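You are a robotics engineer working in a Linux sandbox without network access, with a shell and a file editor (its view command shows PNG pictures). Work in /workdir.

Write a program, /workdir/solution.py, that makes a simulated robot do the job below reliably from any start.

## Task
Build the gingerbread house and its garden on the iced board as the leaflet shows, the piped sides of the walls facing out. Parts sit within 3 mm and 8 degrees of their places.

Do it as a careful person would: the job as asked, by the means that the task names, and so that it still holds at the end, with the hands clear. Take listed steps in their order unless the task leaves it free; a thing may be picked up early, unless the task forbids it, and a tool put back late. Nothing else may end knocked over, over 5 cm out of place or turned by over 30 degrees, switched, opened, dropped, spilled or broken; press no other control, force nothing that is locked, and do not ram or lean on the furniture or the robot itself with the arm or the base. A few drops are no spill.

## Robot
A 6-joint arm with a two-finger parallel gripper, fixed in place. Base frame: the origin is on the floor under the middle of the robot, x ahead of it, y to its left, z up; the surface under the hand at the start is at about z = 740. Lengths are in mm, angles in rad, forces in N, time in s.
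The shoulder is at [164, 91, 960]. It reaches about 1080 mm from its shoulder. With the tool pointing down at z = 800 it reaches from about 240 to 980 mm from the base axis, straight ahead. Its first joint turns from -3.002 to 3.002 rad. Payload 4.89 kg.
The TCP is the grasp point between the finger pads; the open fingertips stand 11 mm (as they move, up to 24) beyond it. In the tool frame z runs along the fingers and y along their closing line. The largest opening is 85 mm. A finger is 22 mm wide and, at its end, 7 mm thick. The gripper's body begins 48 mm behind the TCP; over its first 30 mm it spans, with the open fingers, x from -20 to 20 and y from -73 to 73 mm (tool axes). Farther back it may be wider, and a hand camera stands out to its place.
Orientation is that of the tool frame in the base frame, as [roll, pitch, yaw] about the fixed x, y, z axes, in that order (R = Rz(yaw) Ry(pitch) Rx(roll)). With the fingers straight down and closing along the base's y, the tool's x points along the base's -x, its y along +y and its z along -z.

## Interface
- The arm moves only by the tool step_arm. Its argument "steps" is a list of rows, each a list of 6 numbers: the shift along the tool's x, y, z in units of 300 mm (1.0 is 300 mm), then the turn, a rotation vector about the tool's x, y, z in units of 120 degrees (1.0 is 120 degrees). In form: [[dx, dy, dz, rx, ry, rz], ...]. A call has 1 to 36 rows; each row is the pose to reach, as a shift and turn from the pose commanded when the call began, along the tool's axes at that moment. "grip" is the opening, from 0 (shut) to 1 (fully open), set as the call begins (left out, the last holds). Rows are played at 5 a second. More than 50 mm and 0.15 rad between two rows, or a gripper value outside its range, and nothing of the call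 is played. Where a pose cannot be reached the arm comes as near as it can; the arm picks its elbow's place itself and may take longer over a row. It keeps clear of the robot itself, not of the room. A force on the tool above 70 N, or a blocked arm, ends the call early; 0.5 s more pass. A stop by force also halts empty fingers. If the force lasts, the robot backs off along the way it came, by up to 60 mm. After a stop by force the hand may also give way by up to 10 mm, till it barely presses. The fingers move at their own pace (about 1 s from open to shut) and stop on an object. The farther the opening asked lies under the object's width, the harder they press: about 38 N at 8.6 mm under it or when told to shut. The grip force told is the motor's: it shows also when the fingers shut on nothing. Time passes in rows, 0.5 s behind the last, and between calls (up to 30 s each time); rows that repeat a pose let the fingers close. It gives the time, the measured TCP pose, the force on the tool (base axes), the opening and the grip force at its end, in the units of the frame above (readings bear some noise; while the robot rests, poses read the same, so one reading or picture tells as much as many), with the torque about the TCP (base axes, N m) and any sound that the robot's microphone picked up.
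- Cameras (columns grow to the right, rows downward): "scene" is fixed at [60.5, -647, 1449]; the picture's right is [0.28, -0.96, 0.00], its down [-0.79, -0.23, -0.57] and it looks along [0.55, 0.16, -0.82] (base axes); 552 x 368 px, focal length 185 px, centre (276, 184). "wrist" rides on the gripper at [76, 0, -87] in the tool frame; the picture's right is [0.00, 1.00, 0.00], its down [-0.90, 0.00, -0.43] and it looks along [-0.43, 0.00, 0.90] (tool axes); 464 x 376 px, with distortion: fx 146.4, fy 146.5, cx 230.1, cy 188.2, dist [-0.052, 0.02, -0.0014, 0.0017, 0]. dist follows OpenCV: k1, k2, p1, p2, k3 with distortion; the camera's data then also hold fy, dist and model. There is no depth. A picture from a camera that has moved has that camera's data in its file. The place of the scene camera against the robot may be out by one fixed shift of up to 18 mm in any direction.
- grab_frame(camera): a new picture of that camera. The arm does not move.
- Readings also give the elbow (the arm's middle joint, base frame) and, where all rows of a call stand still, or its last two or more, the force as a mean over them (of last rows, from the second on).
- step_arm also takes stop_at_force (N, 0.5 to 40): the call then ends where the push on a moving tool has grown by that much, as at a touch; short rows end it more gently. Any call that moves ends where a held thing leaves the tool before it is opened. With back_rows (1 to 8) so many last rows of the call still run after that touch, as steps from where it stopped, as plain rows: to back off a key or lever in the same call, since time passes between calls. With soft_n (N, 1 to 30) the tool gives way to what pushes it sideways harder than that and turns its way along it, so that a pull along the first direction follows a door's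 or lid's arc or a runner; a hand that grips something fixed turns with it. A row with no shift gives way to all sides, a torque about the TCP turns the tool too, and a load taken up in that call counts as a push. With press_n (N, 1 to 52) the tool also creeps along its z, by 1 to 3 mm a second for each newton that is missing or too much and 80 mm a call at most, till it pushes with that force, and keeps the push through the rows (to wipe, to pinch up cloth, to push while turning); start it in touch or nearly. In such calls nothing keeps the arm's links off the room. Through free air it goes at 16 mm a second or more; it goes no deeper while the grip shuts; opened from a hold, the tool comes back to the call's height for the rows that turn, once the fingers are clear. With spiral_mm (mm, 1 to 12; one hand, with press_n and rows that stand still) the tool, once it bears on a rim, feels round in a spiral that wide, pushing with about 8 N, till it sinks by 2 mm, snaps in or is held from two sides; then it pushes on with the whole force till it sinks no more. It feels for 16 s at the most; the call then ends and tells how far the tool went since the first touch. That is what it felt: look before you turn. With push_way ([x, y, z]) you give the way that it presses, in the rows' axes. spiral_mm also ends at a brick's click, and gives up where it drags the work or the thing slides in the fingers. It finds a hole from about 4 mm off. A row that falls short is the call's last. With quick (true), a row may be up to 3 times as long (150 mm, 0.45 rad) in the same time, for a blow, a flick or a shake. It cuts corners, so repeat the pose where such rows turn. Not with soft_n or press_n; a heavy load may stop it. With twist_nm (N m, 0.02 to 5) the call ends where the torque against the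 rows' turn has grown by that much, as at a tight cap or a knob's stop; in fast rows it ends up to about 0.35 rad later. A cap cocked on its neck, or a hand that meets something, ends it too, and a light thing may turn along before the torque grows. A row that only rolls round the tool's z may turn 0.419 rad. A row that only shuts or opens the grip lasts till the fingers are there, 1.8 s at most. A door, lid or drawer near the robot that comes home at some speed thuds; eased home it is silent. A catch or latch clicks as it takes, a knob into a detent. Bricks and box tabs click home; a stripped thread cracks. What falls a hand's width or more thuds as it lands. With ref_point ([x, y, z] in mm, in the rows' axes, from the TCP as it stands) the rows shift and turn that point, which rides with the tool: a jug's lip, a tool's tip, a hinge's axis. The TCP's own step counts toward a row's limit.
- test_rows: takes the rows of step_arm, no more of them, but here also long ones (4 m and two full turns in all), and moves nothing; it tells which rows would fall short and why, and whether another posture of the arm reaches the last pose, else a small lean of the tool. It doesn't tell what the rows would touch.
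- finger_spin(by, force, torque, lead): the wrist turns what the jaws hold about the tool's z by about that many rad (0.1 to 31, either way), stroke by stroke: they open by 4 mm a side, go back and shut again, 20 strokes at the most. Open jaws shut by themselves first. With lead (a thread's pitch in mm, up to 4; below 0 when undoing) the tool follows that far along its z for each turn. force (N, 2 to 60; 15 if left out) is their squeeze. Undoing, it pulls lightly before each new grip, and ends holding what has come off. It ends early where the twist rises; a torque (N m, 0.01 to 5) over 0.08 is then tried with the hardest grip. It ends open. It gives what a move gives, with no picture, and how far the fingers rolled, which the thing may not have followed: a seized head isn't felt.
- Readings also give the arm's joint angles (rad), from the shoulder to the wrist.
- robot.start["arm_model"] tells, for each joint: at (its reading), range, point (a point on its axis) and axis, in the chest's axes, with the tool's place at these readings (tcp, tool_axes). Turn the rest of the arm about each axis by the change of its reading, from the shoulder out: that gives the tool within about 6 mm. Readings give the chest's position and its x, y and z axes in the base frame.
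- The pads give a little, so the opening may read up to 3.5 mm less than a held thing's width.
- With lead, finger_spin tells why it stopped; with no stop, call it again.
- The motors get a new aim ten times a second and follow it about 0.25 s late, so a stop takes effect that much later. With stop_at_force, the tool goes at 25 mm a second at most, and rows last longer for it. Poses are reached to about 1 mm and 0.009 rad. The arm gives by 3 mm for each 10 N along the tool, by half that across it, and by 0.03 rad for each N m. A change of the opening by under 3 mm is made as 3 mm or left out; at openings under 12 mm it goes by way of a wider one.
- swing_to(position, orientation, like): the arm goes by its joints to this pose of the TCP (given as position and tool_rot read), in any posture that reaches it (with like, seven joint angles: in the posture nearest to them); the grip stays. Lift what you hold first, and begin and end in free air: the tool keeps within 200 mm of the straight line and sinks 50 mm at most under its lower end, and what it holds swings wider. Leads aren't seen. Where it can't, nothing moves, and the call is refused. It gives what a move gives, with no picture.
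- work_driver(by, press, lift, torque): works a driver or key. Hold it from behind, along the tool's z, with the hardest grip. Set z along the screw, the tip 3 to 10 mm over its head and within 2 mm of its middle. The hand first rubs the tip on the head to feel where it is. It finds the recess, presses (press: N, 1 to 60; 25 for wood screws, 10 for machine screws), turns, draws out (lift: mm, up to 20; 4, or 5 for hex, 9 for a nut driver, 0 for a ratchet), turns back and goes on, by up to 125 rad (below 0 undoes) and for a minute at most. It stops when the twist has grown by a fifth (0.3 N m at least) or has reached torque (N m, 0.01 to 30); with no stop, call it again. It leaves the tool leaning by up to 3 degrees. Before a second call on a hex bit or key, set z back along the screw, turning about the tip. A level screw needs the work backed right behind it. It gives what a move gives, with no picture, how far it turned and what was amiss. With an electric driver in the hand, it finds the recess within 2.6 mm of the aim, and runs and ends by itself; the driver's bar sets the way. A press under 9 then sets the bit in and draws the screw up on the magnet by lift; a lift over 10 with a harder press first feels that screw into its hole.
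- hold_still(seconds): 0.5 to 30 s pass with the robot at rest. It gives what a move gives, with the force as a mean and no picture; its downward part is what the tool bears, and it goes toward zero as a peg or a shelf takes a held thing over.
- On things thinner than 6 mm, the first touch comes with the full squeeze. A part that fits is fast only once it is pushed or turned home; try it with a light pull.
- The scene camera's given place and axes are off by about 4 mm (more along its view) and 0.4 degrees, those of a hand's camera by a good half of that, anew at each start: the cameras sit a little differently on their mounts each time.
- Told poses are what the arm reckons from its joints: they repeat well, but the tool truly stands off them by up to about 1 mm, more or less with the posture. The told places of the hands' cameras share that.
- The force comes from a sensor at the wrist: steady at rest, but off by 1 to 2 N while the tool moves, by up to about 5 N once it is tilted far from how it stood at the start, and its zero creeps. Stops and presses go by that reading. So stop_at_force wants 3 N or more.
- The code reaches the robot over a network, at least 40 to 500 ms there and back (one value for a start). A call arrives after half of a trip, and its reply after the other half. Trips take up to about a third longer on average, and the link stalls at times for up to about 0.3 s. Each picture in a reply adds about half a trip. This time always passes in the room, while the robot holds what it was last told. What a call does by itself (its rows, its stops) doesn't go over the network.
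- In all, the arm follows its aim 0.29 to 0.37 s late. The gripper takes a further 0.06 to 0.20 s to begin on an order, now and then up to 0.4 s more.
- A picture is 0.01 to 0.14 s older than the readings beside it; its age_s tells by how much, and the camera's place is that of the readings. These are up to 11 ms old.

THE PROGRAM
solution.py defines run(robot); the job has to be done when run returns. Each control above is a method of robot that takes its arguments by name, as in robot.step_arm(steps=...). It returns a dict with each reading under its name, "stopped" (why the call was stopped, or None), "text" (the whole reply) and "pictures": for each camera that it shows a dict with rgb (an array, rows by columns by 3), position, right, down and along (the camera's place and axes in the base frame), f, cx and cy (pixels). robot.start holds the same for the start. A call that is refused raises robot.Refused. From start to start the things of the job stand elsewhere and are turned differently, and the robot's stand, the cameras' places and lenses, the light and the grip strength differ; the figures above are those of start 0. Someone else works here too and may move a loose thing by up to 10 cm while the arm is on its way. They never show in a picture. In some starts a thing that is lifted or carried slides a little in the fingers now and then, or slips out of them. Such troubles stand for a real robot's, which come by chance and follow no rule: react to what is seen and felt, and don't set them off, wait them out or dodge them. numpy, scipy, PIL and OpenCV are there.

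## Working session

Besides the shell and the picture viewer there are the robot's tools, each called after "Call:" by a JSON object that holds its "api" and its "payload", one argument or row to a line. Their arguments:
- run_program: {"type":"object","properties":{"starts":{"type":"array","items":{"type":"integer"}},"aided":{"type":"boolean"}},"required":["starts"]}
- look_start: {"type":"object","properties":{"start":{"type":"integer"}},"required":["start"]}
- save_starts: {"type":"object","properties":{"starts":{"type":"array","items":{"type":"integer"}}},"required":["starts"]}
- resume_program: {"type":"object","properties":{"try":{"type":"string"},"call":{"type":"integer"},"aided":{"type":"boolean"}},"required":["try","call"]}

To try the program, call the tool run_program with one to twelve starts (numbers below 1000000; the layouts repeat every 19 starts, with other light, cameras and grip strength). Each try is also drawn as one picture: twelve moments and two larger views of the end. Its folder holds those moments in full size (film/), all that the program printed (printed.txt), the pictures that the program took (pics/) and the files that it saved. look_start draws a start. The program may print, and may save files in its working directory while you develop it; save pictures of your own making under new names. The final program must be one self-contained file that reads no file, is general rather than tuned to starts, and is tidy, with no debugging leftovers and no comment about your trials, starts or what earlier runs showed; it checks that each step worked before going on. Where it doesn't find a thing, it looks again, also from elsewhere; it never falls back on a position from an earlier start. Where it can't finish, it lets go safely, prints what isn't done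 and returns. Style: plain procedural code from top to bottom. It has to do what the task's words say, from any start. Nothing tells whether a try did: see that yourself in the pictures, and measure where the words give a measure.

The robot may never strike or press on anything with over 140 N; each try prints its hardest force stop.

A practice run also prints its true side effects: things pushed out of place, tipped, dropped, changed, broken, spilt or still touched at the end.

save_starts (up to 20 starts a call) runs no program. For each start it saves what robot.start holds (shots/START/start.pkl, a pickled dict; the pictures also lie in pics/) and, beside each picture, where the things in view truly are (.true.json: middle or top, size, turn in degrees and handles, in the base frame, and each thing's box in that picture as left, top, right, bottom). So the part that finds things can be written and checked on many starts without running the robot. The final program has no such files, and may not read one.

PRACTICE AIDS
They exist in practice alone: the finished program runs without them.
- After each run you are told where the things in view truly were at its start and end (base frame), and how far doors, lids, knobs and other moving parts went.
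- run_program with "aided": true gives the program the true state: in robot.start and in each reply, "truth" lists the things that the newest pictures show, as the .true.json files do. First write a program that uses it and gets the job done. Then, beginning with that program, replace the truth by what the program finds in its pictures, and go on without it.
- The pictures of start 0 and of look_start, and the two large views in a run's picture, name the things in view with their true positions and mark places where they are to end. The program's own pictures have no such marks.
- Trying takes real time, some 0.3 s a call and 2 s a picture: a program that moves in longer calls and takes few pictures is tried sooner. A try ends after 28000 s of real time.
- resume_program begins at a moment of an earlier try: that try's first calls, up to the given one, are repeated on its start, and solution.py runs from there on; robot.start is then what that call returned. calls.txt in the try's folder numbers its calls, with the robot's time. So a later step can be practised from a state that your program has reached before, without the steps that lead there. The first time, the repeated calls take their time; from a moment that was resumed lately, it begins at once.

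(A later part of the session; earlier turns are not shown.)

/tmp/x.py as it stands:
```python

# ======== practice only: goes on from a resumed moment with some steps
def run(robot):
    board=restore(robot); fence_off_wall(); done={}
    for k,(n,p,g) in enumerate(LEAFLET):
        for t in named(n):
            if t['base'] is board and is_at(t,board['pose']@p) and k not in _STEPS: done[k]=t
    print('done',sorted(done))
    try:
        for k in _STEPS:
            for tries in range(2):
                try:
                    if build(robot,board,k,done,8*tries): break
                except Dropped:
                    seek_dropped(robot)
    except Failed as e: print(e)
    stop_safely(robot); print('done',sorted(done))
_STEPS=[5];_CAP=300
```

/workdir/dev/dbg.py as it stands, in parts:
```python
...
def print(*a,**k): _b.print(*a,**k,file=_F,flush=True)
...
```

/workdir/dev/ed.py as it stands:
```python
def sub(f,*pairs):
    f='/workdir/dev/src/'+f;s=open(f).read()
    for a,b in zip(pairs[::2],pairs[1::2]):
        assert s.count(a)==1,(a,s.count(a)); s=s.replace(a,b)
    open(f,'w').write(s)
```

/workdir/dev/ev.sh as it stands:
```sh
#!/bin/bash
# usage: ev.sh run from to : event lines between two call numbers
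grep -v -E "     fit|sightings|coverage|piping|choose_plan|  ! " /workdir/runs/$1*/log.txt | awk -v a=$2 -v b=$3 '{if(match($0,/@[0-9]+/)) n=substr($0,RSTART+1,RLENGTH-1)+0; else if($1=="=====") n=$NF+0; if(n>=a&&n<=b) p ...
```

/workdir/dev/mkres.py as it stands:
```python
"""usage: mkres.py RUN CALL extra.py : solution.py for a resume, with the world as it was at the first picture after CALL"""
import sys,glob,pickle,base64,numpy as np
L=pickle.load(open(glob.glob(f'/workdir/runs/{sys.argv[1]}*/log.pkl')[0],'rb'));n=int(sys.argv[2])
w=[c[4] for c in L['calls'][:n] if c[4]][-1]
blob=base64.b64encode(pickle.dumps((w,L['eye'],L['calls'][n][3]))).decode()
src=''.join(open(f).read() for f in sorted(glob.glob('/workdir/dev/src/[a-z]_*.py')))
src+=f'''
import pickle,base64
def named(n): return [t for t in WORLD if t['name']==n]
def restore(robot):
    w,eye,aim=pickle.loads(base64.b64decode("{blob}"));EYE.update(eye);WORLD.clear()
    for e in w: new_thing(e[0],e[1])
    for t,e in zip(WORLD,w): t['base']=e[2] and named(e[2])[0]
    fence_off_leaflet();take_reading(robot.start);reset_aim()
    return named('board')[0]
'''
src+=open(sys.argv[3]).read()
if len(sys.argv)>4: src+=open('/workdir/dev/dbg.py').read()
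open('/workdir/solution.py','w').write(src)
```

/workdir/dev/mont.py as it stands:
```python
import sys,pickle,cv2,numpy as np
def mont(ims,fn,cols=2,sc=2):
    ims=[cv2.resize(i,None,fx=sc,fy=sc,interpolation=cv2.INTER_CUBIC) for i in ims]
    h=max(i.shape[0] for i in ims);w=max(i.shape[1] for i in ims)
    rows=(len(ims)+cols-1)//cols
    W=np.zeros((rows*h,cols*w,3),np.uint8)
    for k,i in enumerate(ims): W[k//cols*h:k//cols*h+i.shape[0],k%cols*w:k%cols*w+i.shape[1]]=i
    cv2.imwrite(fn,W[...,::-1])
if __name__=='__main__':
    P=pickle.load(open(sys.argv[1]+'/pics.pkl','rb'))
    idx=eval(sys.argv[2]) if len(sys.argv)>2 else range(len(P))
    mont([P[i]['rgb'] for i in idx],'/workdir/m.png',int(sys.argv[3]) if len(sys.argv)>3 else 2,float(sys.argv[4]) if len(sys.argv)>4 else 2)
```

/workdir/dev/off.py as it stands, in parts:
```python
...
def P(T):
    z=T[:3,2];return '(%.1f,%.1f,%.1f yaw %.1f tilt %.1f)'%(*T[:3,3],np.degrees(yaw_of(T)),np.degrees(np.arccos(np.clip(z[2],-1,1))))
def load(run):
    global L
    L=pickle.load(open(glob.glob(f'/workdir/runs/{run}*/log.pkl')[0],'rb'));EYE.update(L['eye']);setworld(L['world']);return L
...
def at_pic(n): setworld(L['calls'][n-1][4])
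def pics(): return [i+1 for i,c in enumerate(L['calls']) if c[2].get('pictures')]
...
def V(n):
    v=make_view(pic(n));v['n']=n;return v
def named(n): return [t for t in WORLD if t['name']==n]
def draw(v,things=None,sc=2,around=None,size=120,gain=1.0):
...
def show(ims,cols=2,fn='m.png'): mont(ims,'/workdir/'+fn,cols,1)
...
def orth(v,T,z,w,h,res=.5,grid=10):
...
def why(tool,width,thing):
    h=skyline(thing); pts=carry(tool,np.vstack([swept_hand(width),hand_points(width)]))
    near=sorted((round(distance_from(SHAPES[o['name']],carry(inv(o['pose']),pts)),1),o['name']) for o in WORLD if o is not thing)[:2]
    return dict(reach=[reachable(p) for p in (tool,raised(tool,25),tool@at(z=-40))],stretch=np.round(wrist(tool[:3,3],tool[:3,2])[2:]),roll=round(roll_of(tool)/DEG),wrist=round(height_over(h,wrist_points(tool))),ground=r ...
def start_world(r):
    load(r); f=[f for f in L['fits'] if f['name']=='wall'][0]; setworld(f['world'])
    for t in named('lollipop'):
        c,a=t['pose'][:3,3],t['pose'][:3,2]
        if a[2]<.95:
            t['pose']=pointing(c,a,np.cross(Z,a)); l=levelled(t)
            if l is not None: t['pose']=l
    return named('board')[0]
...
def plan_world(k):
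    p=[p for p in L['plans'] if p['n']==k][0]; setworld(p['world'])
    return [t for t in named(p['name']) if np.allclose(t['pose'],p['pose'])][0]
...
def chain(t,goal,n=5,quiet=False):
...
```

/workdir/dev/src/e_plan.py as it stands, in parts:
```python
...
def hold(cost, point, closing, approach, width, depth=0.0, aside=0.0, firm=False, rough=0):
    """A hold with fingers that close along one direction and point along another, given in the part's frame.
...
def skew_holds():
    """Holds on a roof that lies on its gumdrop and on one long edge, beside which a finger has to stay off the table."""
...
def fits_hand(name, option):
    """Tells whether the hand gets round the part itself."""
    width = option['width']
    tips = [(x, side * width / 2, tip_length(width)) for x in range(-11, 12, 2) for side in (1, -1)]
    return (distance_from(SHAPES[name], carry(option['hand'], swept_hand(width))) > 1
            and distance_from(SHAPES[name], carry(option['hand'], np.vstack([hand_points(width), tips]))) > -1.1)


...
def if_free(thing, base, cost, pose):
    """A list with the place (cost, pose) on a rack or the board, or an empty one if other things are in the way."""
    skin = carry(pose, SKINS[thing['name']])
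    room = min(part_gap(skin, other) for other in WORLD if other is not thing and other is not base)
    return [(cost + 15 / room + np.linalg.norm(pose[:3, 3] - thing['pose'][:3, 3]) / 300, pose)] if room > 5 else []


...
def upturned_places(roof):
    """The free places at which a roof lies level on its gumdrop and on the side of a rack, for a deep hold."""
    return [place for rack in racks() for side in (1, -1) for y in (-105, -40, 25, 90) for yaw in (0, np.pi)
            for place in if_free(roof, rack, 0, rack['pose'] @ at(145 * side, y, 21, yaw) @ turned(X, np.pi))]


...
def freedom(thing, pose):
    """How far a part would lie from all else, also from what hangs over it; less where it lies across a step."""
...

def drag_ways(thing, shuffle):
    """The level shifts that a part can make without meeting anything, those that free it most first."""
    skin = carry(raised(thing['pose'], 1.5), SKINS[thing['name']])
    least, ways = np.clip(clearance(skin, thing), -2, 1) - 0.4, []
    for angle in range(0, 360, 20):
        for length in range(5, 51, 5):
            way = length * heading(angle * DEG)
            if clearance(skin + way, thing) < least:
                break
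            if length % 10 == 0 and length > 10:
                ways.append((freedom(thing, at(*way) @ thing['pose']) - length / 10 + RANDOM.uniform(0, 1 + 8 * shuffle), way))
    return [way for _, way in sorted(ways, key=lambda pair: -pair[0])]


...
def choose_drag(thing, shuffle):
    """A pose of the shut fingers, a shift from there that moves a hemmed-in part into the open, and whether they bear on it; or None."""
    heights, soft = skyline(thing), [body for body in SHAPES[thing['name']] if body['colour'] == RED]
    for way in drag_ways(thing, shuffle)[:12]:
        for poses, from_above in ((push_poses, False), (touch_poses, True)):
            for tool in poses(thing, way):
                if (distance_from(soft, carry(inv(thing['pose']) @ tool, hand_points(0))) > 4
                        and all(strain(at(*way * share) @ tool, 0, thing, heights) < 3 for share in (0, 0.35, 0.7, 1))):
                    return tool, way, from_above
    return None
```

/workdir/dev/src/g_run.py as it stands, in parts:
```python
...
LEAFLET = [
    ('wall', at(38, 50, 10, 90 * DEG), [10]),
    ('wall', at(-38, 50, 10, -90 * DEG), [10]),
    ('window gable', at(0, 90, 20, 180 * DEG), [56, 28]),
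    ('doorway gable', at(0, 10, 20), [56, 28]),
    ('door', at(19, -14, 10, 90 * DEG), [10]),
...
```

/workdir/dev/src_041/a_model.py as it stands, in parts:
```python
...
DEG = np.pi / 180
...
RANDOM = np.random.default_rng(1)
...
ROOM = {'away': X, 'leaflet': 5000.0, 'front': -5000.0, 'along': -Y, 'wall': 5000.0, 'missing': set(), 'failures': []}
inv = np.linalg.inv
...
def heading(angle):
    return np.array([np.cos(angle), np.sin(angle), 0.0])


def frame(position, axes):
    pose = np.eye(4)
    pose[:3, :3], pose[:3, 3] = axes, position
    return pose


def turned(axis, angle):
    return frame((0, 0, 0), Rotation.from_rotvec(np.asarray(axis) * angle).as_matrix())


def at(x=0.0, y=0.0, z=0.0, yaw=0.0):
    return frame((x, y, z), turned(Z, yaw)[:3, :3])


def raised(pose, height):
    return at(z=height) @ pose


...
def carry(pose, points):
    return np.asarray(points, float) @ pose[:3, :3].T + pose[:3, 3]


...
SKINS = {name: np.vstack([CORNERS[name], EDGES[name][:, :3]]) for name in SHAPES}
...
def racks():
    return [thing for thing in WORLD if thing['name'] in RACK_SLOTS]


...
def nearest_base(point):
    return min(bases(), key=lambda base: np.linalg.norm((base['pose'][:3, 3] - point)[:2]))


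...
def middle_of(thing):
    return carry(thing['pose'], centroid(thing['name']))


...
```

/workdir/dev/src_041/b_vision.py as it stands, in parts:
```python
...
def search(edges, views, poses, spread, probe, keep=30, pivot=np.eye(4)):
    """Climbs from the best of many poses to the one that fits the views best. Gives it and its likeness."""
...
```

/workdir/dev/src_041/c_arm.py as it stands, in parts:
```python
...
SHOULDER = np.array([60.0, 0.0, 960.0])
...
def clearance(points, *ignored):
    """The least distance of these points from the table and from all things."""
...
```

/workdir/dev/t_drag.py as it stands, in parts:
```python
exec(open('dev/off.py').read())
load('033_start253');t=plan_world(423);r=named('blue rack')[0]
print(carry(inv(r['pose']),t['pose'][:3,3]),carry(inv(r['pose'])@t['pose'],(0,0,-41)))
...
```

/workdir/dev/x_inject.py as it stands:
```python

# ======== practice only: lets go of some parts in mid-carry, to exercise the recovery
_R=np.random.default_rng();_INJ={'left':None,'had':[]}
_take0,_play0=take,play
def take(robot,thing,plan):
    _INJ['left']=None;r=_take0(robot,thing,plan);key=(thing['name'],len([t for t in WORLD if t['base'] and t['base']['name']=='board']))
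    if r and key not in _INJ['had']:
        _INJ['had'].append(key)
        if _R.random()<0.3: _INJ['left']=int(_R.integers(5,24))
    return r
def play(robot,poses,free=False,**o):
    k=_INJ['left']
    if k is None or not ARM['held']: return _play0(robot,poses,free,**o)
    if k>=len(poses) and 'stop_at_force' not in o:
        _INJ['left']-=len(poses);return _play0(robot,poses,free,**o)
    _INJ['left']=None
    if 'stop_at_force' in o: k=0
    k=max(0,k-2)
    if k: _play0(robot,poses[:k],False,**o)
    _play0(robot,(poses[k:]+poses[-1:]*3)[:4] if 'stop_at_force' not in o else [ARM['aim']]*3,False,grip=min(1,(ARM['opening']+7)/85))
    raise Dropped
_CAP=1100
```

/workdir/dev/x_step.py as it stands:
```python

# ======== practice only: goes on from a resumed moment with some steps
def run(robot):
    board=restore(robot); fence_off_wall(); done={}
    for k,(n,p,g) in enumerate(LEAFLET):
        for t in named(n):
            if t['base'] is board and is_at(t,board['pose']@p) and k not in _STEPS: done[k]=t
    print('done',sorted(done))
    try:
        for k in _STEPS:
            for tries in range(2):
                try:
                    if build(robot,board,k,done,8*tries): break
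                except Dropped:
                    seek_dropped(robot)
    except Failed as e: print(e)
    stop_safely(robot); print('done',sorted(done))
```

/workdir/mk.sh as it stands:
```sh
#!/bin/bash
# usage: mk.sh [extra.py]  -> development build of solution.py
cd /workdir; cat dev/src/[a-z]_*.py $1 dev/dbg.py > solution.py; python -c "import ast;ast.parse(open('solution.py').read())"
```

```bash
cd /workdir; dev/ev.sh 043_start269 0 200 190 | grep -v -E "review|room-" | head -30; cat > /tmp/b.py <<'EOF'
exec(open('dev/off.py').read())
load('043_start269')
for p in L['plans'][:6]:
    if p['plan']: continue
    t=plan_world(p['n']); board=named('board')[0]
    print(p['n'],P(t['pose']))
    for o in skew_holds():
        tool=t['pose']@o['hand']
        if tool[2,2]<-0.9 and abs(o['pinch'][0,3])<1 and o['width']>62: 
            w=why(tool,o['width'],t); print('  ',round(o['width']),P(tool),fits_hand('roof',o),np.array(w['reach'])*1,w['stretch'],w['roll'],w['ground'],w['near'][0])
EOF
python /tmp/b.py
```

```text
done [0, 1, 2, 3, 4]
===== roof 0
 examine@8: roof (590,-570,761 43/151) None
 choose_drag@8: (579,-512,786 10/180) [ 6.95 -399 0. ] False 
 drag@13: drag-roof 
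 examine@21: roof (595,-598,761 -149/151) None
 choose_drag@29: (586,-546,786 10/180) [ 5.21 -294 0. ] False 
 drag@34: drag-roof 
 examine@42: roof (598,-621,761 -156/151) None
 choose_drag@50: (527,-646,766 110/180) [289 106 0. ] False 
 drag@55: drag-roof 
 examine@63: roof (622,-615,761 -159/151) None
 choose_drag@71: (553,-588,780 70/180) [189 -6.84 0. ] False 
 drag@76: drag-roof 
 examine@85: roof (627,-619,761 -153/151) None
 choose_drag@93: (617,-567,766 10/180) [ 3.47 -19 0. ] False 
 drag@98: drag-roof 
 examine@107: roof (629,-632,761 -157/151) None
 choose_drag@116: (707,-631,766 90/180) [-20. 0. 0.] False 
 drag@121: drag-roof 
 examine@130: roof (615,-634,761 -155/151) None
 build@138: FAIL-roof
===== roof 138
 examine@143: roof (93,-540,754 135/0.0) None 
 plan@143 cost 7.6 w 66 tool (93,-540,772 -44/180) goal (482,-460,828 -135/40) []
 take@147: 65 force 6.8 
 sink@152: -0.8 xy [ 0.2 -0.4] 
 build@158: done [1.4 0.9]
done [0, 1, 2, 3, 4, 5]
8 (590.4,-570.4,761.3 yaw 43.0 tilt 151.6)
   65 (591.1,-571.1,768.2 yaw 43.0 tilt 165.6) True [1 1 1] [735. 840.] 99 1.1 (np.float64(-1.2), 'board')
   64 (590.0,-569.9,764.9 yaw 43.0 tilt 172.6) True [1 1 1] [701. 809.] 99 1.9 (np.float64(-8.5), 'board')
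29 (595.8,-598.4,761.2 yaw -149.4 tilt 151.6)
   65 (596.3,-599.3,768.1 yaw -149.4 tilt 165.6) True [1 1 1] [759. 863.] 268 1.1 (np.float64(11.6), 'board')
   64 (595.5,-597.9,764.9 yaw -149.4 tilt 172.6) True [1 1 1] [726. 833.] 268 1.9 (np.float64(7.9), 'board')
50 (598.9,-621.8,761.3 yaw -156.5 tilt 151.8)
   65 (599.3,-622.7,768.2 yaw -156.5 tilt 165.8) True [1 1 1] [776. 881.] 263 1.2 (25.0, 'blue rack')
   64 (598.6,-621.2,764.9 yaw -156.5 tilt 172.8) True [1 1 1] [744. 851.] 262 2.0 (np.float64(22.6), 'board')
71 (622.7,-615.0,761.5 yaw -159.6 tilt 151.6)
   65 (623.1,-615.9,768.3 yaw -159.6 tilt 165.6) True [1 1 1] [786. 890.] 259 1.3 (25.0, 'blue rack')
   64 (622.5,-614.4,765.1 yaw -159.6 tilt 172.6) True [1 1 1] [754. 861.] 258 2.1 (25.0, 'blue rack')
93 (627.1,-619.1,761.1 yaw -153.1 tilt 151.7)
   65 (627.5,-620.0,768.0 yaw -153.1 tilt 165.7) True [1 1 0] [794. 898.] 264 1.0 (25.0, 'blue rack')
   64 (626.8,-618.5,764.7 yaw -153.1 tilt 172.7) True [1 1 1] [761. 868.] 264 1.7 (25.0, 'blue rack')
116 (629.6,-632.7,761.1 yaw -157.8 tilt 151.7)
   65 (630.0,-633.6,768.0 yaw -157.8 tilt 165.7) True [1 0 0] [805. 909.] 260 1.0 (25.0, 'blue rack')
   64 (629.4,-632.1,764.7 yaw -157.8 tilt 172.7) True [1 1 1] [773. 880.] 260 1.8 (25.0, 'blue rack')
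```

```bash
cd /workdir && cat > /tmp/e.py <<'EOF'
exec(open('dev/ed.py').read())
sub('e_plan.py','''    """The free places at which a roof lies level on its gumdrop and on the side of a rack, for a deep hold."""
    return [place for rack in racks() for side in (1, -1) for y in (-105, -40, 25, 90) for yaw in (0, np.pi)
            for place in if_free(roof, rack, 0, rack['pose'] @ at(145 * side, y, 21, yaw) @ turned(X, np.pi))]
''','''    """The free places from which a roof settles level on its gumdrop and on the side of a rack, for a deep hold."""
    return [place for rack in racks() for side in (1, -1) for y in (-105, -40, 25, 90) for yaw in (0, np.pi) for fall in (3, 10)
            for place in if_free(roof, rack, fall / 3, rack['pose'] @ at(145 * side, y, 21 + fall, yaw) @ turned(X, np.pi))]
''')
EOF
python /tmp/e.py; cat > /tmp/b.py <<'EOF'
exec(open('dev/off.py').read())
load('043_start269')
for n in (29,71,116):
    t=plan_world(n); board=named('board')[0]
    chain(t,board['pose']@LEAFLET[5][1])
EOF
python /tmp/b.py; (cat dev/x_step.py; echo "_STEPS=[5];_CAP=300") > /tmp/x.py && python dev/mkres.py 042_start269 238 /tmp/x.py dbg
```

```text
  2s False cost 12.3 w 65 tips [ 0.  -1.9 10.6] appr [ 0.   -0.24  0.97] lean 14->14 goal (790.7,-186.4,764.0 yaw -134.6 tilt 180.0)
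  11s False cost 8.7 w 66 tips [4.9 0.  7.9] appr [0.71 0.   0.71] lean 45->45 goal (704.7,-227.9,802.0 yaw 147.6 tilt 90.0)
  0s True cost 19.3 w 18 tips [ 4.7 -1.3 13.8] appr [ 0.55 -0.15 -0.82] lean 56->44 goal (482.5,-460.6,828.4 yaw 44.2 tilt 40.0)
  2s False cost 11.7 w 65 tips [ 0.  -1.9 10.6] appr [ 0.   -0.24  0.97] lean 14->14 goal (790.7,-186.4,764.0 yaw -134.6 tilt 180.0)
  11s False cost 8.7 w 66 tips [4.9 0.  7.9] appr [0.71 0.   0.71] lean 45->45 goal (704.7,-227.9,802.0 yaw 147.6 tilt 90.0)
  0s True cost 19.3 w 18 tips [ 4.7 -1.3 13.8] appr [ 0.55 -0.15 -0.82] lean 56->44 goal (482.6,-460.7,828.4 yaw 44.2 tilt 40.0)
  2s False cost 14.1 w 63 tips [ 0.  -4.2 14. ] appr [ 0.   -0.36  0.93] lean 7->21 goal (790.7,-186.4,771.0 yaw -134.6 tilt 180.0)
  11s False cost 8.6 w 66 tips [-4.9  0.   7.9] appr [-0.71  0.    0.71] lean 45->45 goal (704.7,-227.9,802.0 yaw -32.4 tilt 90.0)
  0s True cost 19.3 w 18 tips [-4.7  1.3 13.8] appr [-0.55  0.15 -0.82] lean 56->44 goal (482.6,-460.5,828.4 yaw -135.8 tilt 40.0)
```

Call:
{"api": "resume_program", "payload": {
  "try": "042_start269",
  "call": 238,
  "aided": true
}}

```text
start 269: the program ran to its end; ended at 756 s after 91 calls; force stops 0; side effects: none; picture: runs/044_start269/film.png
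truly, at the start (base frame, mm): iced board middle [426.0, -474.0, 750.0], turned -46.0 degrees; biscuit door middle [555.0, -298.0, 769.0], turned -135.0 degrees; ridge biscuit middle [91.0, -643.0, 762.0], turned -138.0 degrees; biscuit chimney middle [508.0, -213.0, 771.0], turned 49.0 degrees; iced snowman middle [240.0, -577.0, 775.0], turned -138.0 degrees; biscuit wall middle [703.0, -226.0, 777.0], turned -135.0 degrees; doorway gable middle [742.0, -272.0, 789.0], turned -135.0 degrees; roof biscuit middle [586.0, -145.0, 764.0], turned 99.0 degrees; forked tree half middle [647.0, -368.0, 779.0], turned -135.0 degrees; pointed tree half middle [604.0, -326.0, 784.0], turned -135.0 degrees; gingerbread man middle [600.0, -252.0, 778.0], turned -135.0 degrees; biscuit fence middle [671.0, -180.0, 763.0], turned -135.0 degrees; pink lollipop middle [432.0, -249.0, 762.0], turned -34.0 degrees; biscuit wall middle [161.0, -722.0, 777.0], turned -138.0 degrees; window gable middle [205.0, -763.0, 789.0], turned -138.0 degrees; roof biscuit middle [94.0, -540.0, 764.0], turned 135.0 degrees
truly, at the end (base frame, mm): iced board middle [426.0, -474.0, 750.0], turned -46.0 degrees; ridge biscuit middle [91.0, -643.0, 762.0], turned -138.0 degrees; iced snowman middle [240.0, -577.0, 775.0], turned -138.0 degrees; doorway gable middle [433.0, -467.0, 805.0], turned -46.0 degrees; roof biscuit middle [488.0, -466.0, 836.0], turned -136.0 degrees; forked tree half middle [647.0, -368.0, 779.0], turned -135.0 degrees; pointed tree half middle [604.0, -326.0, 784.0], turned -135.0 degrees; gingerbread man middle [600.0, -252.0, 778.0], turned -135.0 degrees; biscuit fence middle [671.0, -180.0, 763.0], turned -135.0 degrees; pink lollipop middle [432.0, -249.0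, 762.0], turned -34.0 degrees; biscuit wall middle [436.0, -412.0, 783.0], turned -136.0 degrees; window gable middle [491.0, -412.0, 805.0], turned 134.0 degrees; roof biscuit middle [94.0, -540.0, 764.0], turned 135.0 degrees; forked tree half middle [305.0, -673.0, 779.0], turned -138.0 degrees; pointed tree half middle [265.0, -628.0, 784.0], turned -138.0 degrees; gingerbread man middle [191.0, -621.0, 778.0], turned -138.0 degrees
NOPLAN-roof room-roof drag-roof det-roof rebase det-roof | done [0, 1, 2, 3, 4, 5]
calls 91 real 321 cpu 59
```

```bash
cd /workdir && cat > /tmp/b.py <<'EOF'
exec(open('dev/off.py').read())
ims=[]
for r in ['041_start285','041_start287','041_start290','041_start292','041_start294','041_start295','041_start298','041_start301','042_start269','042_start274','033_start253','033_start256']:
    board=start_world(r); v=V(pics()[0]); a=ROOM['away']; front=ROOM['front']+80
    c=board['pose'][:3,3]*(1,1,0); c=c+a*(front-c@a)
    T=frame(c,np.column_stack([np.cross(a,Z),a,Z]))
    im=orth(v,T,740,900,300,2,0); im[75]=(255,255,0); im[100,::4]=(0,255,255); im[125,::4]=(0,255,255)
    cv2.putText(im,r[-3:]+' %.0f'%((front-SHOULDER@a)),(3,14),0,.5,(255,255,0),1); ims.append(im)
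show(ims,3)
EOF
python /tmp/b.py
```

```text
(no output)
```

View /workdir/m.png

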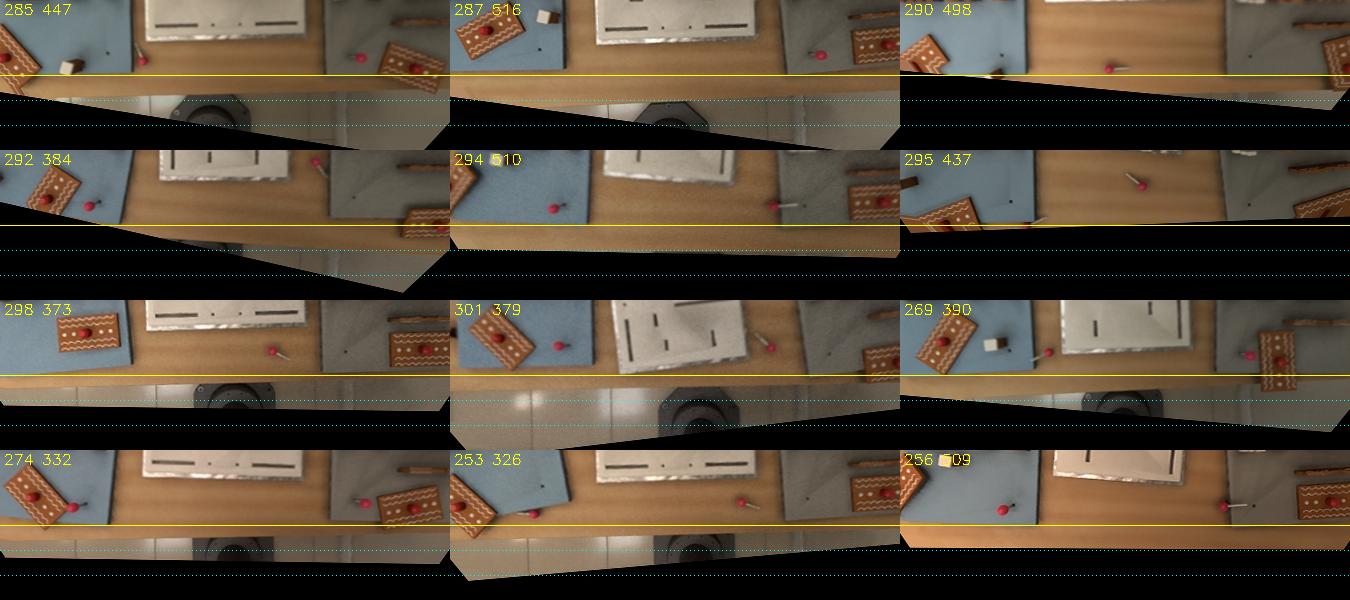

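```bash
cd /workdir && cat > /tmp/e.py <<'EOF'
exec(open('dev/ed.py').read())
sub('e_plan.py','''def drag_ways(thing, shuffle):
    """The level shifts that a part can make without meeting anything, those that free it most first."""
    skin = carry(raised(thing['pose'], 1.5), SKINS[thing['name']])
    least, ways = np.clip(clearance(skin, thing), -2, 1) - 0.4, []
    for angle in range(0, 360, 20):
        for length in range(5, 51, 5):
            way = length * heading(angle * DEG)
            if clearance(skin + way, thing) < least:
                break
            if length % 10 == 0 and length > 10:
                ways.append((freedom(thing, at(*way) @ thing['pose']) - length / 10 + RANDOM.uniform(0, 1 + 8 * shuffle), way))
''','''def exposure(point):
    """How far out a point lies toward the edges of the table."""
    return max(0, ROOM['front'] + 80 - point @ ROOM['away'], np.linalg.norm((point - nearest_base(point)['pose'][:3, 3])[:2]) - 250)


def drag_ways(thing, shuffle):
    """The level shifts that a part can make without meeting anything or nearing an edge, those that free it most first."""
    skin, middle = carry(raised(thing['pose'], 1.5), SKINS[thing['name']]), middle_of(thing)
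    least, ways = np.clip(clearance(skin, thing), -2, 1) - 0.4, []
    for angle in range(0, 360, 15):
        for length in range(5, 101, 5):
            way = length * heading(angle * DEG)
            if clearance(skin + way, thing) < least or exposure(middle + way) > exposure(middle) + 6:
                break
            if length in (20, 30, 40, 55, 75, 100):
                ways.append((freedom(thing, at(*way) @ thing['pose']) - length / 12 + RANDOM.uniform(0, 1 + 8 * shuffle), way))
''','''    for way in drag_ways(thing, shuffle)[:12]:''','''    for way in drag_ways(thing, shuffle)[:20]:''',
'''for share in (0, 0.35, 0.7, 1))):''','''for share in np.linspace(0, 1, 6))):''')
EOF
python /tmp/e.py; cat > /tmp/b.py <<'EOF'
exec(open('dev/off.py').read())
load('042_start269')
t=plan_world(705); board=named('board')[0]
print(carry(inv(board['pose']),middle_of(t)), [round(freedom(t,at(*w)@t['pose'])) for w in drag_ways(t,0)[:8]], freedom(t,t['pose']))
for s in (0,1,2):
    t0=time.time(); r=choose_drag(t,s); print('drag',r and (P(r[0]),board['pose'][:3,:3].T@r[1],r[2]),time.time()-t0)
board=start_world('033_start253')
t=min(named('lollipop'),key=lambda t:abs(t['pose'][1,3]+32)); r=choose_drag(t,0); print(r[1],r[1]@ROOM['away'],r[2]); t['pose']=at(*r[1]*0.75)@t['pose']; chain(t,board['pose']@LEAFLET[16][1])
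EOF
python /tmp/b.py; grep -l "seek-ridg-NONE\|seek-chim-NONE" runs/*/log.txt; cat dev/src/b_vision.py
```

```text
[-86.3  145.87  12.71] [5, 0, 1, -5, -6, -8, -1, -6] 7.4856241782688
drag ('(440.9,-293.4,780.2 yaw 60.0 tilt 180.0)', array([19.24,  5.45,  0.  ]), False) 0.14053559303283691
drag ('(440.9,-293.4,780.2 yaw 60.0 tilt 180.0)', array([19.24,  5.45,  0.  ]), False) 0.13073444366455078
drag ('(440.9,-293.4,780.2 yaw 60.0 tilt 180.0)', array([19.24,  5.45,  0.  ]), False) 0.14919137954711914
[-30.   0.   0.] -20.6198496842611 True
  0s True cost 12.4 w 18 tips [-0.  -0.3 -7.4] appr [-0.   -0.77 -0.64] lean 30->50 goal (380.1,-310.6,791.0 yaw -45.1 tilt 0.0)
runs/036_start269/log.txt
runs/040_start274/log.txt
# ---------------------------------------------------------------- pictures

EYE = {'mount': np.eye(4), 'white': np.array([1.0, 0.9, 0.8])}


def ramp(value, zero, one):
    return np.clip((value - zero) / (one - zero), 0, 1)


def colour_maps(rgb):
    """How much each pixel looks like each of the colours."""
    r, g, b = np.log(np.maximum(cv2.GaussianBlur(rgb, (0, 0), 0.6), 0) / EYE['white'] + 4).transpose(2, 0, 1)
    warm, yellow, light = r - g, g - b, np.minimum(np.minimum(r, g), b) / 0.4
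    return np.array([
        ramp(warm, 0.28, 0.38) * ramp(warm, 1.2, 0.9) * ramp(yellow, 0.1, 0.3),
        ramp(warm, 0.8, 1.2) * ramp(yellow, -0.3, -0.1),
        ramp(warm, 0.5, 1.0) * ramp(yellow, 0.0, -0.25),
        ramp(warm, -0.1, -0.3) * ramp(yellow, 0.12, 0.3),
        ramp(warm, -0.05, -0.17) * ramp(yellow, 0.0, -0.1),
        ramp(abs(warm), 0.2, 0.08) * ramp(abs(yellow), 0.3, 0.14),
        light, -light, warm / 0.15, -warm / 0.1], np.float32)


def make_view(picture):
    """A picture freed of distortion, with its camera and a mask of what the fingers leave open."""
    rgb = picture['rgb'].astype(np.float32)
    lens = np.array([[picture['f'], 0, picture['cx']], [0, picture.get('fy', picture['f']), picture['cy']], [0, 0, 1]])
    hidden = np.ones(rgb.shape[:2], np.uint8)
    hidden[3:-3, 3:-3] = 0
    on_hand = 'dist' in picture
    if on_hand:
        grid = cv2.initUndistortRectifyMap(lens, np.array(picture['dist'], float), None, lens, rgb.shape[1::-1], cv2.CV_32FC1)
        rgb = cv2.remap(rgb, *grid, cv2.INTER_CUBIC, borderMode=cv2.BORDER_REPLICATE)
        hidden = cv2.remap(hidden, *grid, cv2.INTER_NEAREST, borderValue=1) | hidden
        black = (cv2.blur(rgb, (3, 3)).max(2) < 50).astype(np.uint8)
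        black[:int(picture['cy']) + 8] = 0
        hidden |= cv2.dilate(black, np.ones((7, 7), np.uint8))
        hidden[int(picture['cy']) + 90:] = 1
    axes = np.column_stack([picture['right'], picture['down'], picture['along']])
    return {'rgb': rgb, 'maps': colour_maps(rgb), 'open': hidden == 0, 'lens': lens, 'on_hand': on_hand,
            'told': frame(picture['position'], Rotation.from_matrix(axes).as_matrix())}


def camera(view):
    return view['told'] @ EYE['mount'] if view['on_hand'] else view['told']


def pixels(view, points):
    """Pixel places of points that are given in the camera's frame."""
    lens = view['lens']
    return points[..., :2] / np.maximum(points[..., 2:], 1.0) * lens.diagonal()[:2] + lens[:2, 2]


def project(view, points):
    return pixels(view, carry(inv(camera(view)), points))


def at_height(view, pixel, z):
    """The point at height z that a pixel shows."""
    eye = camera(view)
    ray = eye[:3, :3] @ inv(view['lens']) @ np.r_[pixel, 1]
    return eye[:3, 3] + ray * (z - eye[2, 3]) / min(ray[2], -1e-3)


def index(view, places):
    height, width = view['open'].shape
    return (np.clip(places[..., 1] + 0.5, 0, height - 1).astype(int), np.clip(places[..., 0] + 0.5, 0, width - 1).astype(int))


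def in_front(corners):
    """The part of a polygon that lies in front of the camera."""
    if corners[:, 2].min() > 10:
        return corners
    kept = []
    for a, b in zip(corners, np.roll(corners, -1, 0)):
        if a[2] > 10:
            kept.append(a)
        if (a[2] > 10) != (b[2] > 10):
            kept.append(a + (b - a) * (10 - a[2]) / (b[2] - a[2]))
    return np.array(kept).reshape(-1, 3)


def render(view, things):
    """The depth and the colour (-1 for none) that these things give each pixel."""
    height, width = view['open'].shape
    nearness, colour = np.full((height, width), 1e-4), np.full((height, width), -1)
    for thing in things:
        pose = inv(camera(view)) @ thing['pose']
        for body in SHAPES[thing['name']]:
            vertices, normals = carry(pose, body['vertices']), body['normals'] @ pose[:3, :3].T
            for face, normal in zip(body['faces'], normals):
                offset = normal @ vertices[face[0]]
                corners = in_front(vertices[face]) if offset < -1e-3 else []
                if len(corners) < 3:
                    continue
                places = pixels(view, corners)
                u0, v0 = np.maximum(places.min(0), 0).astype(int)
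                u1, v1 = np.minimum(places.max(0) + 2, (width, height)).astype(int)
                if u1 <= u0 or v1 <= v0:
                    continue
                mask = np.zeros((v1 - v0, u1 - u0), np.uint8)
                cv2.fillPoly(mask, [np.round((places - (u0, v0)) * 16).astype(np.int32)], 1, shift=4)
                a, b, c = normal @ inv(view['lens']) / offset
                near = np.clip(a * np.arange(u0, u1) + b * np.arange(v0, v1)[:, None] + c,
                               1 / corners[:, 2].max(), 1 / corners[:, 2].min())
                wins = (mask > 0) & (near > nearness[v0:v1, u0:u1])
                nearness[v0:v1, u0:u1][wins] = near[wins]
                colour[v0:v1, u0:u1][wins] = body['colour']
    return 1 / nearness, colour


def outline(edges, view, poses):
    """For each pose: the edge samples' pixels, outward normals, lengths (0 off the silhouette) and depths."""
    poses = (inv(camera(view)) @ poses).astype(np.float32)
    edges = edges.astype(np.float32)
    axes, origin = poses[:, :3, :3].transpose(0, 2, 1), poses[:, None, :3, 3]
    points = edges[:, :3] @ axes + origin
    eye = -(axes @ origin.transpose(0, 2, 1))[..., 0]
    facing = [eye @ n.T > (n * edges[:, :3]).sum(1) for n in (edges[:, 6:9], edges[:, 9:12])]
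    sign = (facing[0].astype(np.float32) - facing[1]) * (points[..., 2] > 15)
    places = pixels(view, points)
    along = pixels(view, points + edges[:, 3:6] @ axes) - places
    length = np.hypot(along[..., 0], along[..., 1]) + 1e-6
    normals = along[..., ::-1] * (-1, 1) * (sign / length)[..., None]
    return places, normals, length * abs(sign), np.maximum(points[..., 2], 15)


def likeness(edges, views, poses, probe):
    """For each pose, how well the silhouette parts the thing's colour from other colours (-1 to 1)."""
    colours, scores = edges[:, 12].astype(int), []
    for batch in np.array_split(poses, len(poses) * len(edges) // 200000 + 1):
        gain, total = 0.0, 15.0
        for view in views:
            places, normals, length, depth = outline(edges, view, batch)
            scale = view['lens'][0, 0] / depth
            inner = index(view, places - normals * np.maximum(scale * np.minimum(probe, edges[:, 13]), 1.0)[..., None])
            outer = index(view, places + normals * np.maximum(scale * probe, 2.0)[..., None])
            step = np.clip(view['maps'][(colours, *inner)] - view['maps'][(colours, *outer)], -1, 1)
            seen = view['open'][inner] & view['open'][outer]
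            gain = gain + (step * length * seen).sum(1)
            total = total + (length * np.where(seen, 1, 0.3)).sum(1)
        scores.append(gain / total)
    return np.concatenate(scores)


def search(edges, views, poses, spread, probe, keep=30, pivot=np.eye(4)):
    """Climbs from the best of many poses to the one that fits the views best. Gives it and its likeness."""
    few = edges[RANDOM.permutation(len(edges))[:150]]
    poses = poses[np.argsort(-likeness(few, views, poses, probe))[:keep]]
    for shrink in 0.7 ** np.arange(8):
        steps = RANDOM.normal(size=(len(poses), 30, 6)) * spread * shrink
        steps[:, 0] = 0
        tried = poses[:, None] @ (pivot @ nudges(steps.reshape(-1, 6)) @ inv(pivot)).reshape(len(poses), -1, 4, 4)
        scores = likeness(edges, views, tried.reshape(-1, 4, 4), max(probe * shrink, 2.0)).reshape(len(poses), -1)
        order = np.argsort(-scores.max(1))[:max(4, int(len(poses) * 0.7))]
        poses = tried[order, scores.argmax(1)[order]]
    return poses[0], scores.max()


def match_edges(thing, edges, view, reach):
    """Finds, across each visible piece of the silhouette, the edge in the picture."""
    places, normals, length, depth = (a[0] for a in outline(edges, view, thing['pose'][None]))
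    distance, behind = render(view, WORLD)
    colours = edges[:, 12].astype(int)
    inner, outer = index(view, places - normals), index(view, places + 2 * normals)
    slack = np.where(colours >= DARK, 6, 4)
    seen = ((length > 0.7) & view['open'][inner] & view['open'][outer] & (behind[outer] != colours)
            & (distance[outer] > depth - slack) & (distance[inner] > depth - 12)
            & ((behind[inner] == colours) | (colours >= DARK)))
    if not seen.any():
        return np.zeros((0, 3)), np.zeros((0, 2)), np.zeros((0, 2)), np.zeros(0), 0.0
    places, normals, length, colours = places[seen], normals[seen], length[seen], colours[seen]
    offsets = np.arange(-reach - 2, reach + 2.1, 0.25)
    sideways = normals[:, ::-1] * (1, -1) * np.minimum(length, 8)[:, None]
    grid = places[:, None] + normals[:, None] * offsets[:, None]
    profile = np.mean([cv2.remap(view['rgb'], (grid + sideways[:, None] * k).astype(np.float32), None, cv2.INTER_LINEAR)
                       for k in (-0.3, -0.1, 0.1, 0.3)], 0)
    slope = 4 * np.linalg.norm(gaussian_filter1d(profile, 2.5, axis=1, order=1), axis=2)
    kind = view['maps'][(colours[:, None], *index(view, grid))]
    contrast = np.clip(kind[:, 1:-15] - kind[:, 15:-1], 0, 1)
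    before, middle, after = slope[:, 7:-9], slope[:, 8:-8], slope[:, 9:-7]
    merit = (middle > before) * (middle >= after) * contrast * np.sqrt(middle) / (1 + (offsets[8:-8] / reach) ** 2)
    best = np.arange(len(places)), merit.argmax(1)
    found = (merit[best] > 0) & (contrast[best] > 0.3) & (middle[best] > 4)
    bend = np.minimum(before[best] - 2 * middle[best] + after[best], -1e-6)
    offset = offsets[8:-8][best[1]] + 0.125 * (before[best] - after[best]) / bend
    weight = np.minimum(length, 8) * ramp(contrast[best], 0, 0.7) * ramp(middle[best], 0, 10)
    return (edges[seen, :3][found], (places + normals * offset[:, None])[found], normals[found], weight[found],
            np.minimum(length, 8).sum())


def refine(thing, views, sigma, edges=None, reaches=(3, 2, 1.5), pivot=None, calibrate=False):
    """Fits a thing's pose to the edges in the views. Gives the share of the outline that was found.

    sigma says how far the pose may be off, at a pivot given in the thing's frame or else at its middle.
    With calibrate, the hand camera's mount is fitted along.
    """
    edges = EDGES[thing['name']] if edges is None else edges
    pivot = at(*centroid(thing['name'])) if pivot is None else pivot
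    first, share = thing['pose'] @ pivot, 0.0
    stiffness = 1 / np.r_[sigma, np.array([4, 4, 4, 0.01, 0.01, 0.01]) * (1 if calibrate else 1e-4), 0.15] ** 2
    mount, swell = EYE['mount'], 0.0
    for reach in reaches:
        matches = [match_edges(thing, edges, view, reach) for view in views]
        for _ in range(4):
            system = np.diag(stiffness)
            pull = -stiffness * np.r_[difference(first, thing['pose'] @ pivot), difference(mount, EYE['mount']), swell]
            found = 0.0
            for view, (points, targets, normals, weight, _) in zip(views, matches):
                pose, points = inv(camera(view)) @ thing['pose'] @ pivot, carry(inv(pivot), points)
                seen = carry(pose, points)
                miss = ((pixels(view, seen) - targets) * normals).sum(1) + swell
                way = normals * view['lens'].diagonal()[:2] / seen[:, 2:]
                way = np.c_[way, -(way * seen[:, :2]).sum(1) / seen[:, 2]]
                own = way @ pose[:3, :3]
                slopes = np.c_[own, np.cross(points, own), -way, -np.cross(seen, way), np.ones(len(miss))]
                trust = weight / (1 + (miss / (0.25 * reach)) ** 2)
                system += slopes.T @ (slopes * trust[:, None])
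                pull -= slopes.T @ (trust * miss)
                found += (weight * (abs(miss) < 0.8)).sum()
            step = np.linalg.solve(system, pull)
            put(thing, thing['pose'] @ pivot @ nudges(step[:6])[0] @ inv(pivot))
            swell += step[12]
            if calibrate:
                EYE['mount'] = EYE['mount'] @ nudges(step[6:12])[0]
        share = found / (sum(match[4] for match in matches) + 20)
    return share


def marks_shown(pose, views):
    """How clearly both the red and the green marks of the snowman show at a pose (0 to 1)."""
    edges = EDGES['snowman']
    return max(0, min(likeness(edges[edges[:, 12] == colour], views, pose[None], 2.5)[0] for colour in (REDDISH, GREENISH)))


def coverage(thing, views):
    """The share of the pixels at which a colour of a thing should show that do have it, for the worst colour; 1 if hidden."""
    hits, total = np.full((2, WHITE + 1), 10.0)
    for view in views:
        depth, colour = render(view, [thing])
        shown = (colour >= 0) & view['open'] & (depth < render(view, WORLD)[0] + 0.1)
        np.add.at(hits, colour[shown], view['maps'][:, shown][np.minimum(colour[shown], GREY), np.arange(shown.sum())] > 0.3)
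        np.add.at(total, colour[shown], 1)
    return (hits / total).min()
```

```bash
cd /workdir && for r in 036_start269 040_start274; do grep -n -E "DROP-ridg|DROP-chim|seek-ridg|seek-chim" runs/$r/log.txt | cut -c1-120 | head -4; done; cat > /tmp/b.py <<'EOF'
exec(open('dev/off.py').read())
import re
ims=[]
for r in ['036_start269','040_start274']:
    load(r); txt=open(f'runs/{r}/log.txt').read()
    n=int(re.search(r'seek@(\d+): seek-(ridg|chim)-NONE',txt).group(1))
    ks=[k for k in pics() if k>n][:4]; print(r,n,ks)
    for k in ks[:3]:
        at_pic(k); v=V(k); b=named('board')[0]
        ims.append(draw(v,[],3,carry(b['pose'],(0,50,90)),140,1.3))
show(ims,3)
EOF
python /tmp/b.py
```

```text
627:   DROP-chim (461.4,-439.6,947.4 yaw 44.3 tilt 179.9)
636:  seek@606: seek-chim-NONE 
1102:  seek@1021: seek-chim-NONE 
1636:  seek@1480: seek-chim-NONE cpu 50
322:   DROP-ridg (482.6,-451.4,937.9 yaw 131.7 tilt 164.9)
490:  seek@425: seek-ridg-NONE cpu 70
543:  seek@453: seek-ridg cpu 12
591:  seek@478: seek-ridg cpu 15
036_start269 606 [608, 610, 612, 617]
040_start274 425 [427, 429, 431, 433]
```

View /workdir/m.png

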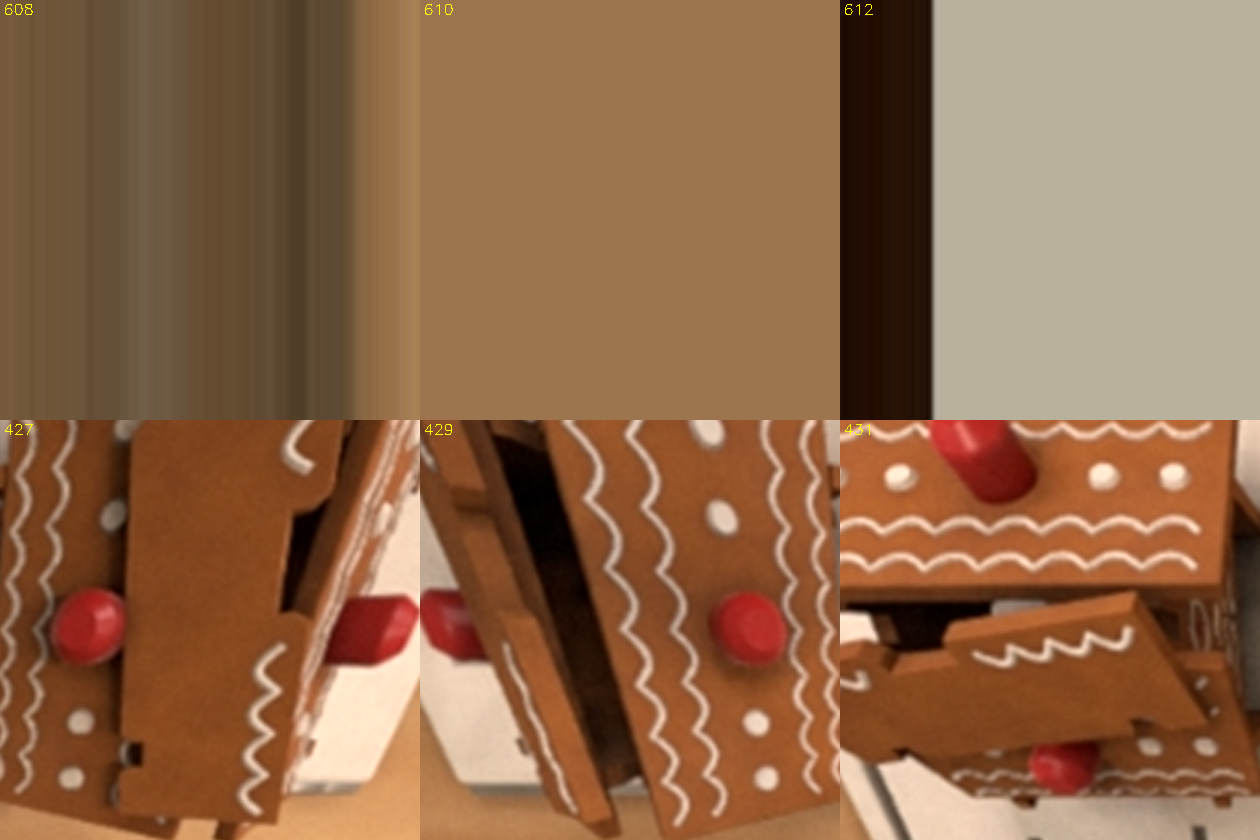

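```bash
cd /workdir && sed -i 's/_R.random()<0.3/_R.random()<0.45/; s/^_CAP=1100/_CAP=1300/' dev/x_inject.py && ./mk.sh dev/x_inject.py
```

```text
(no output)
```

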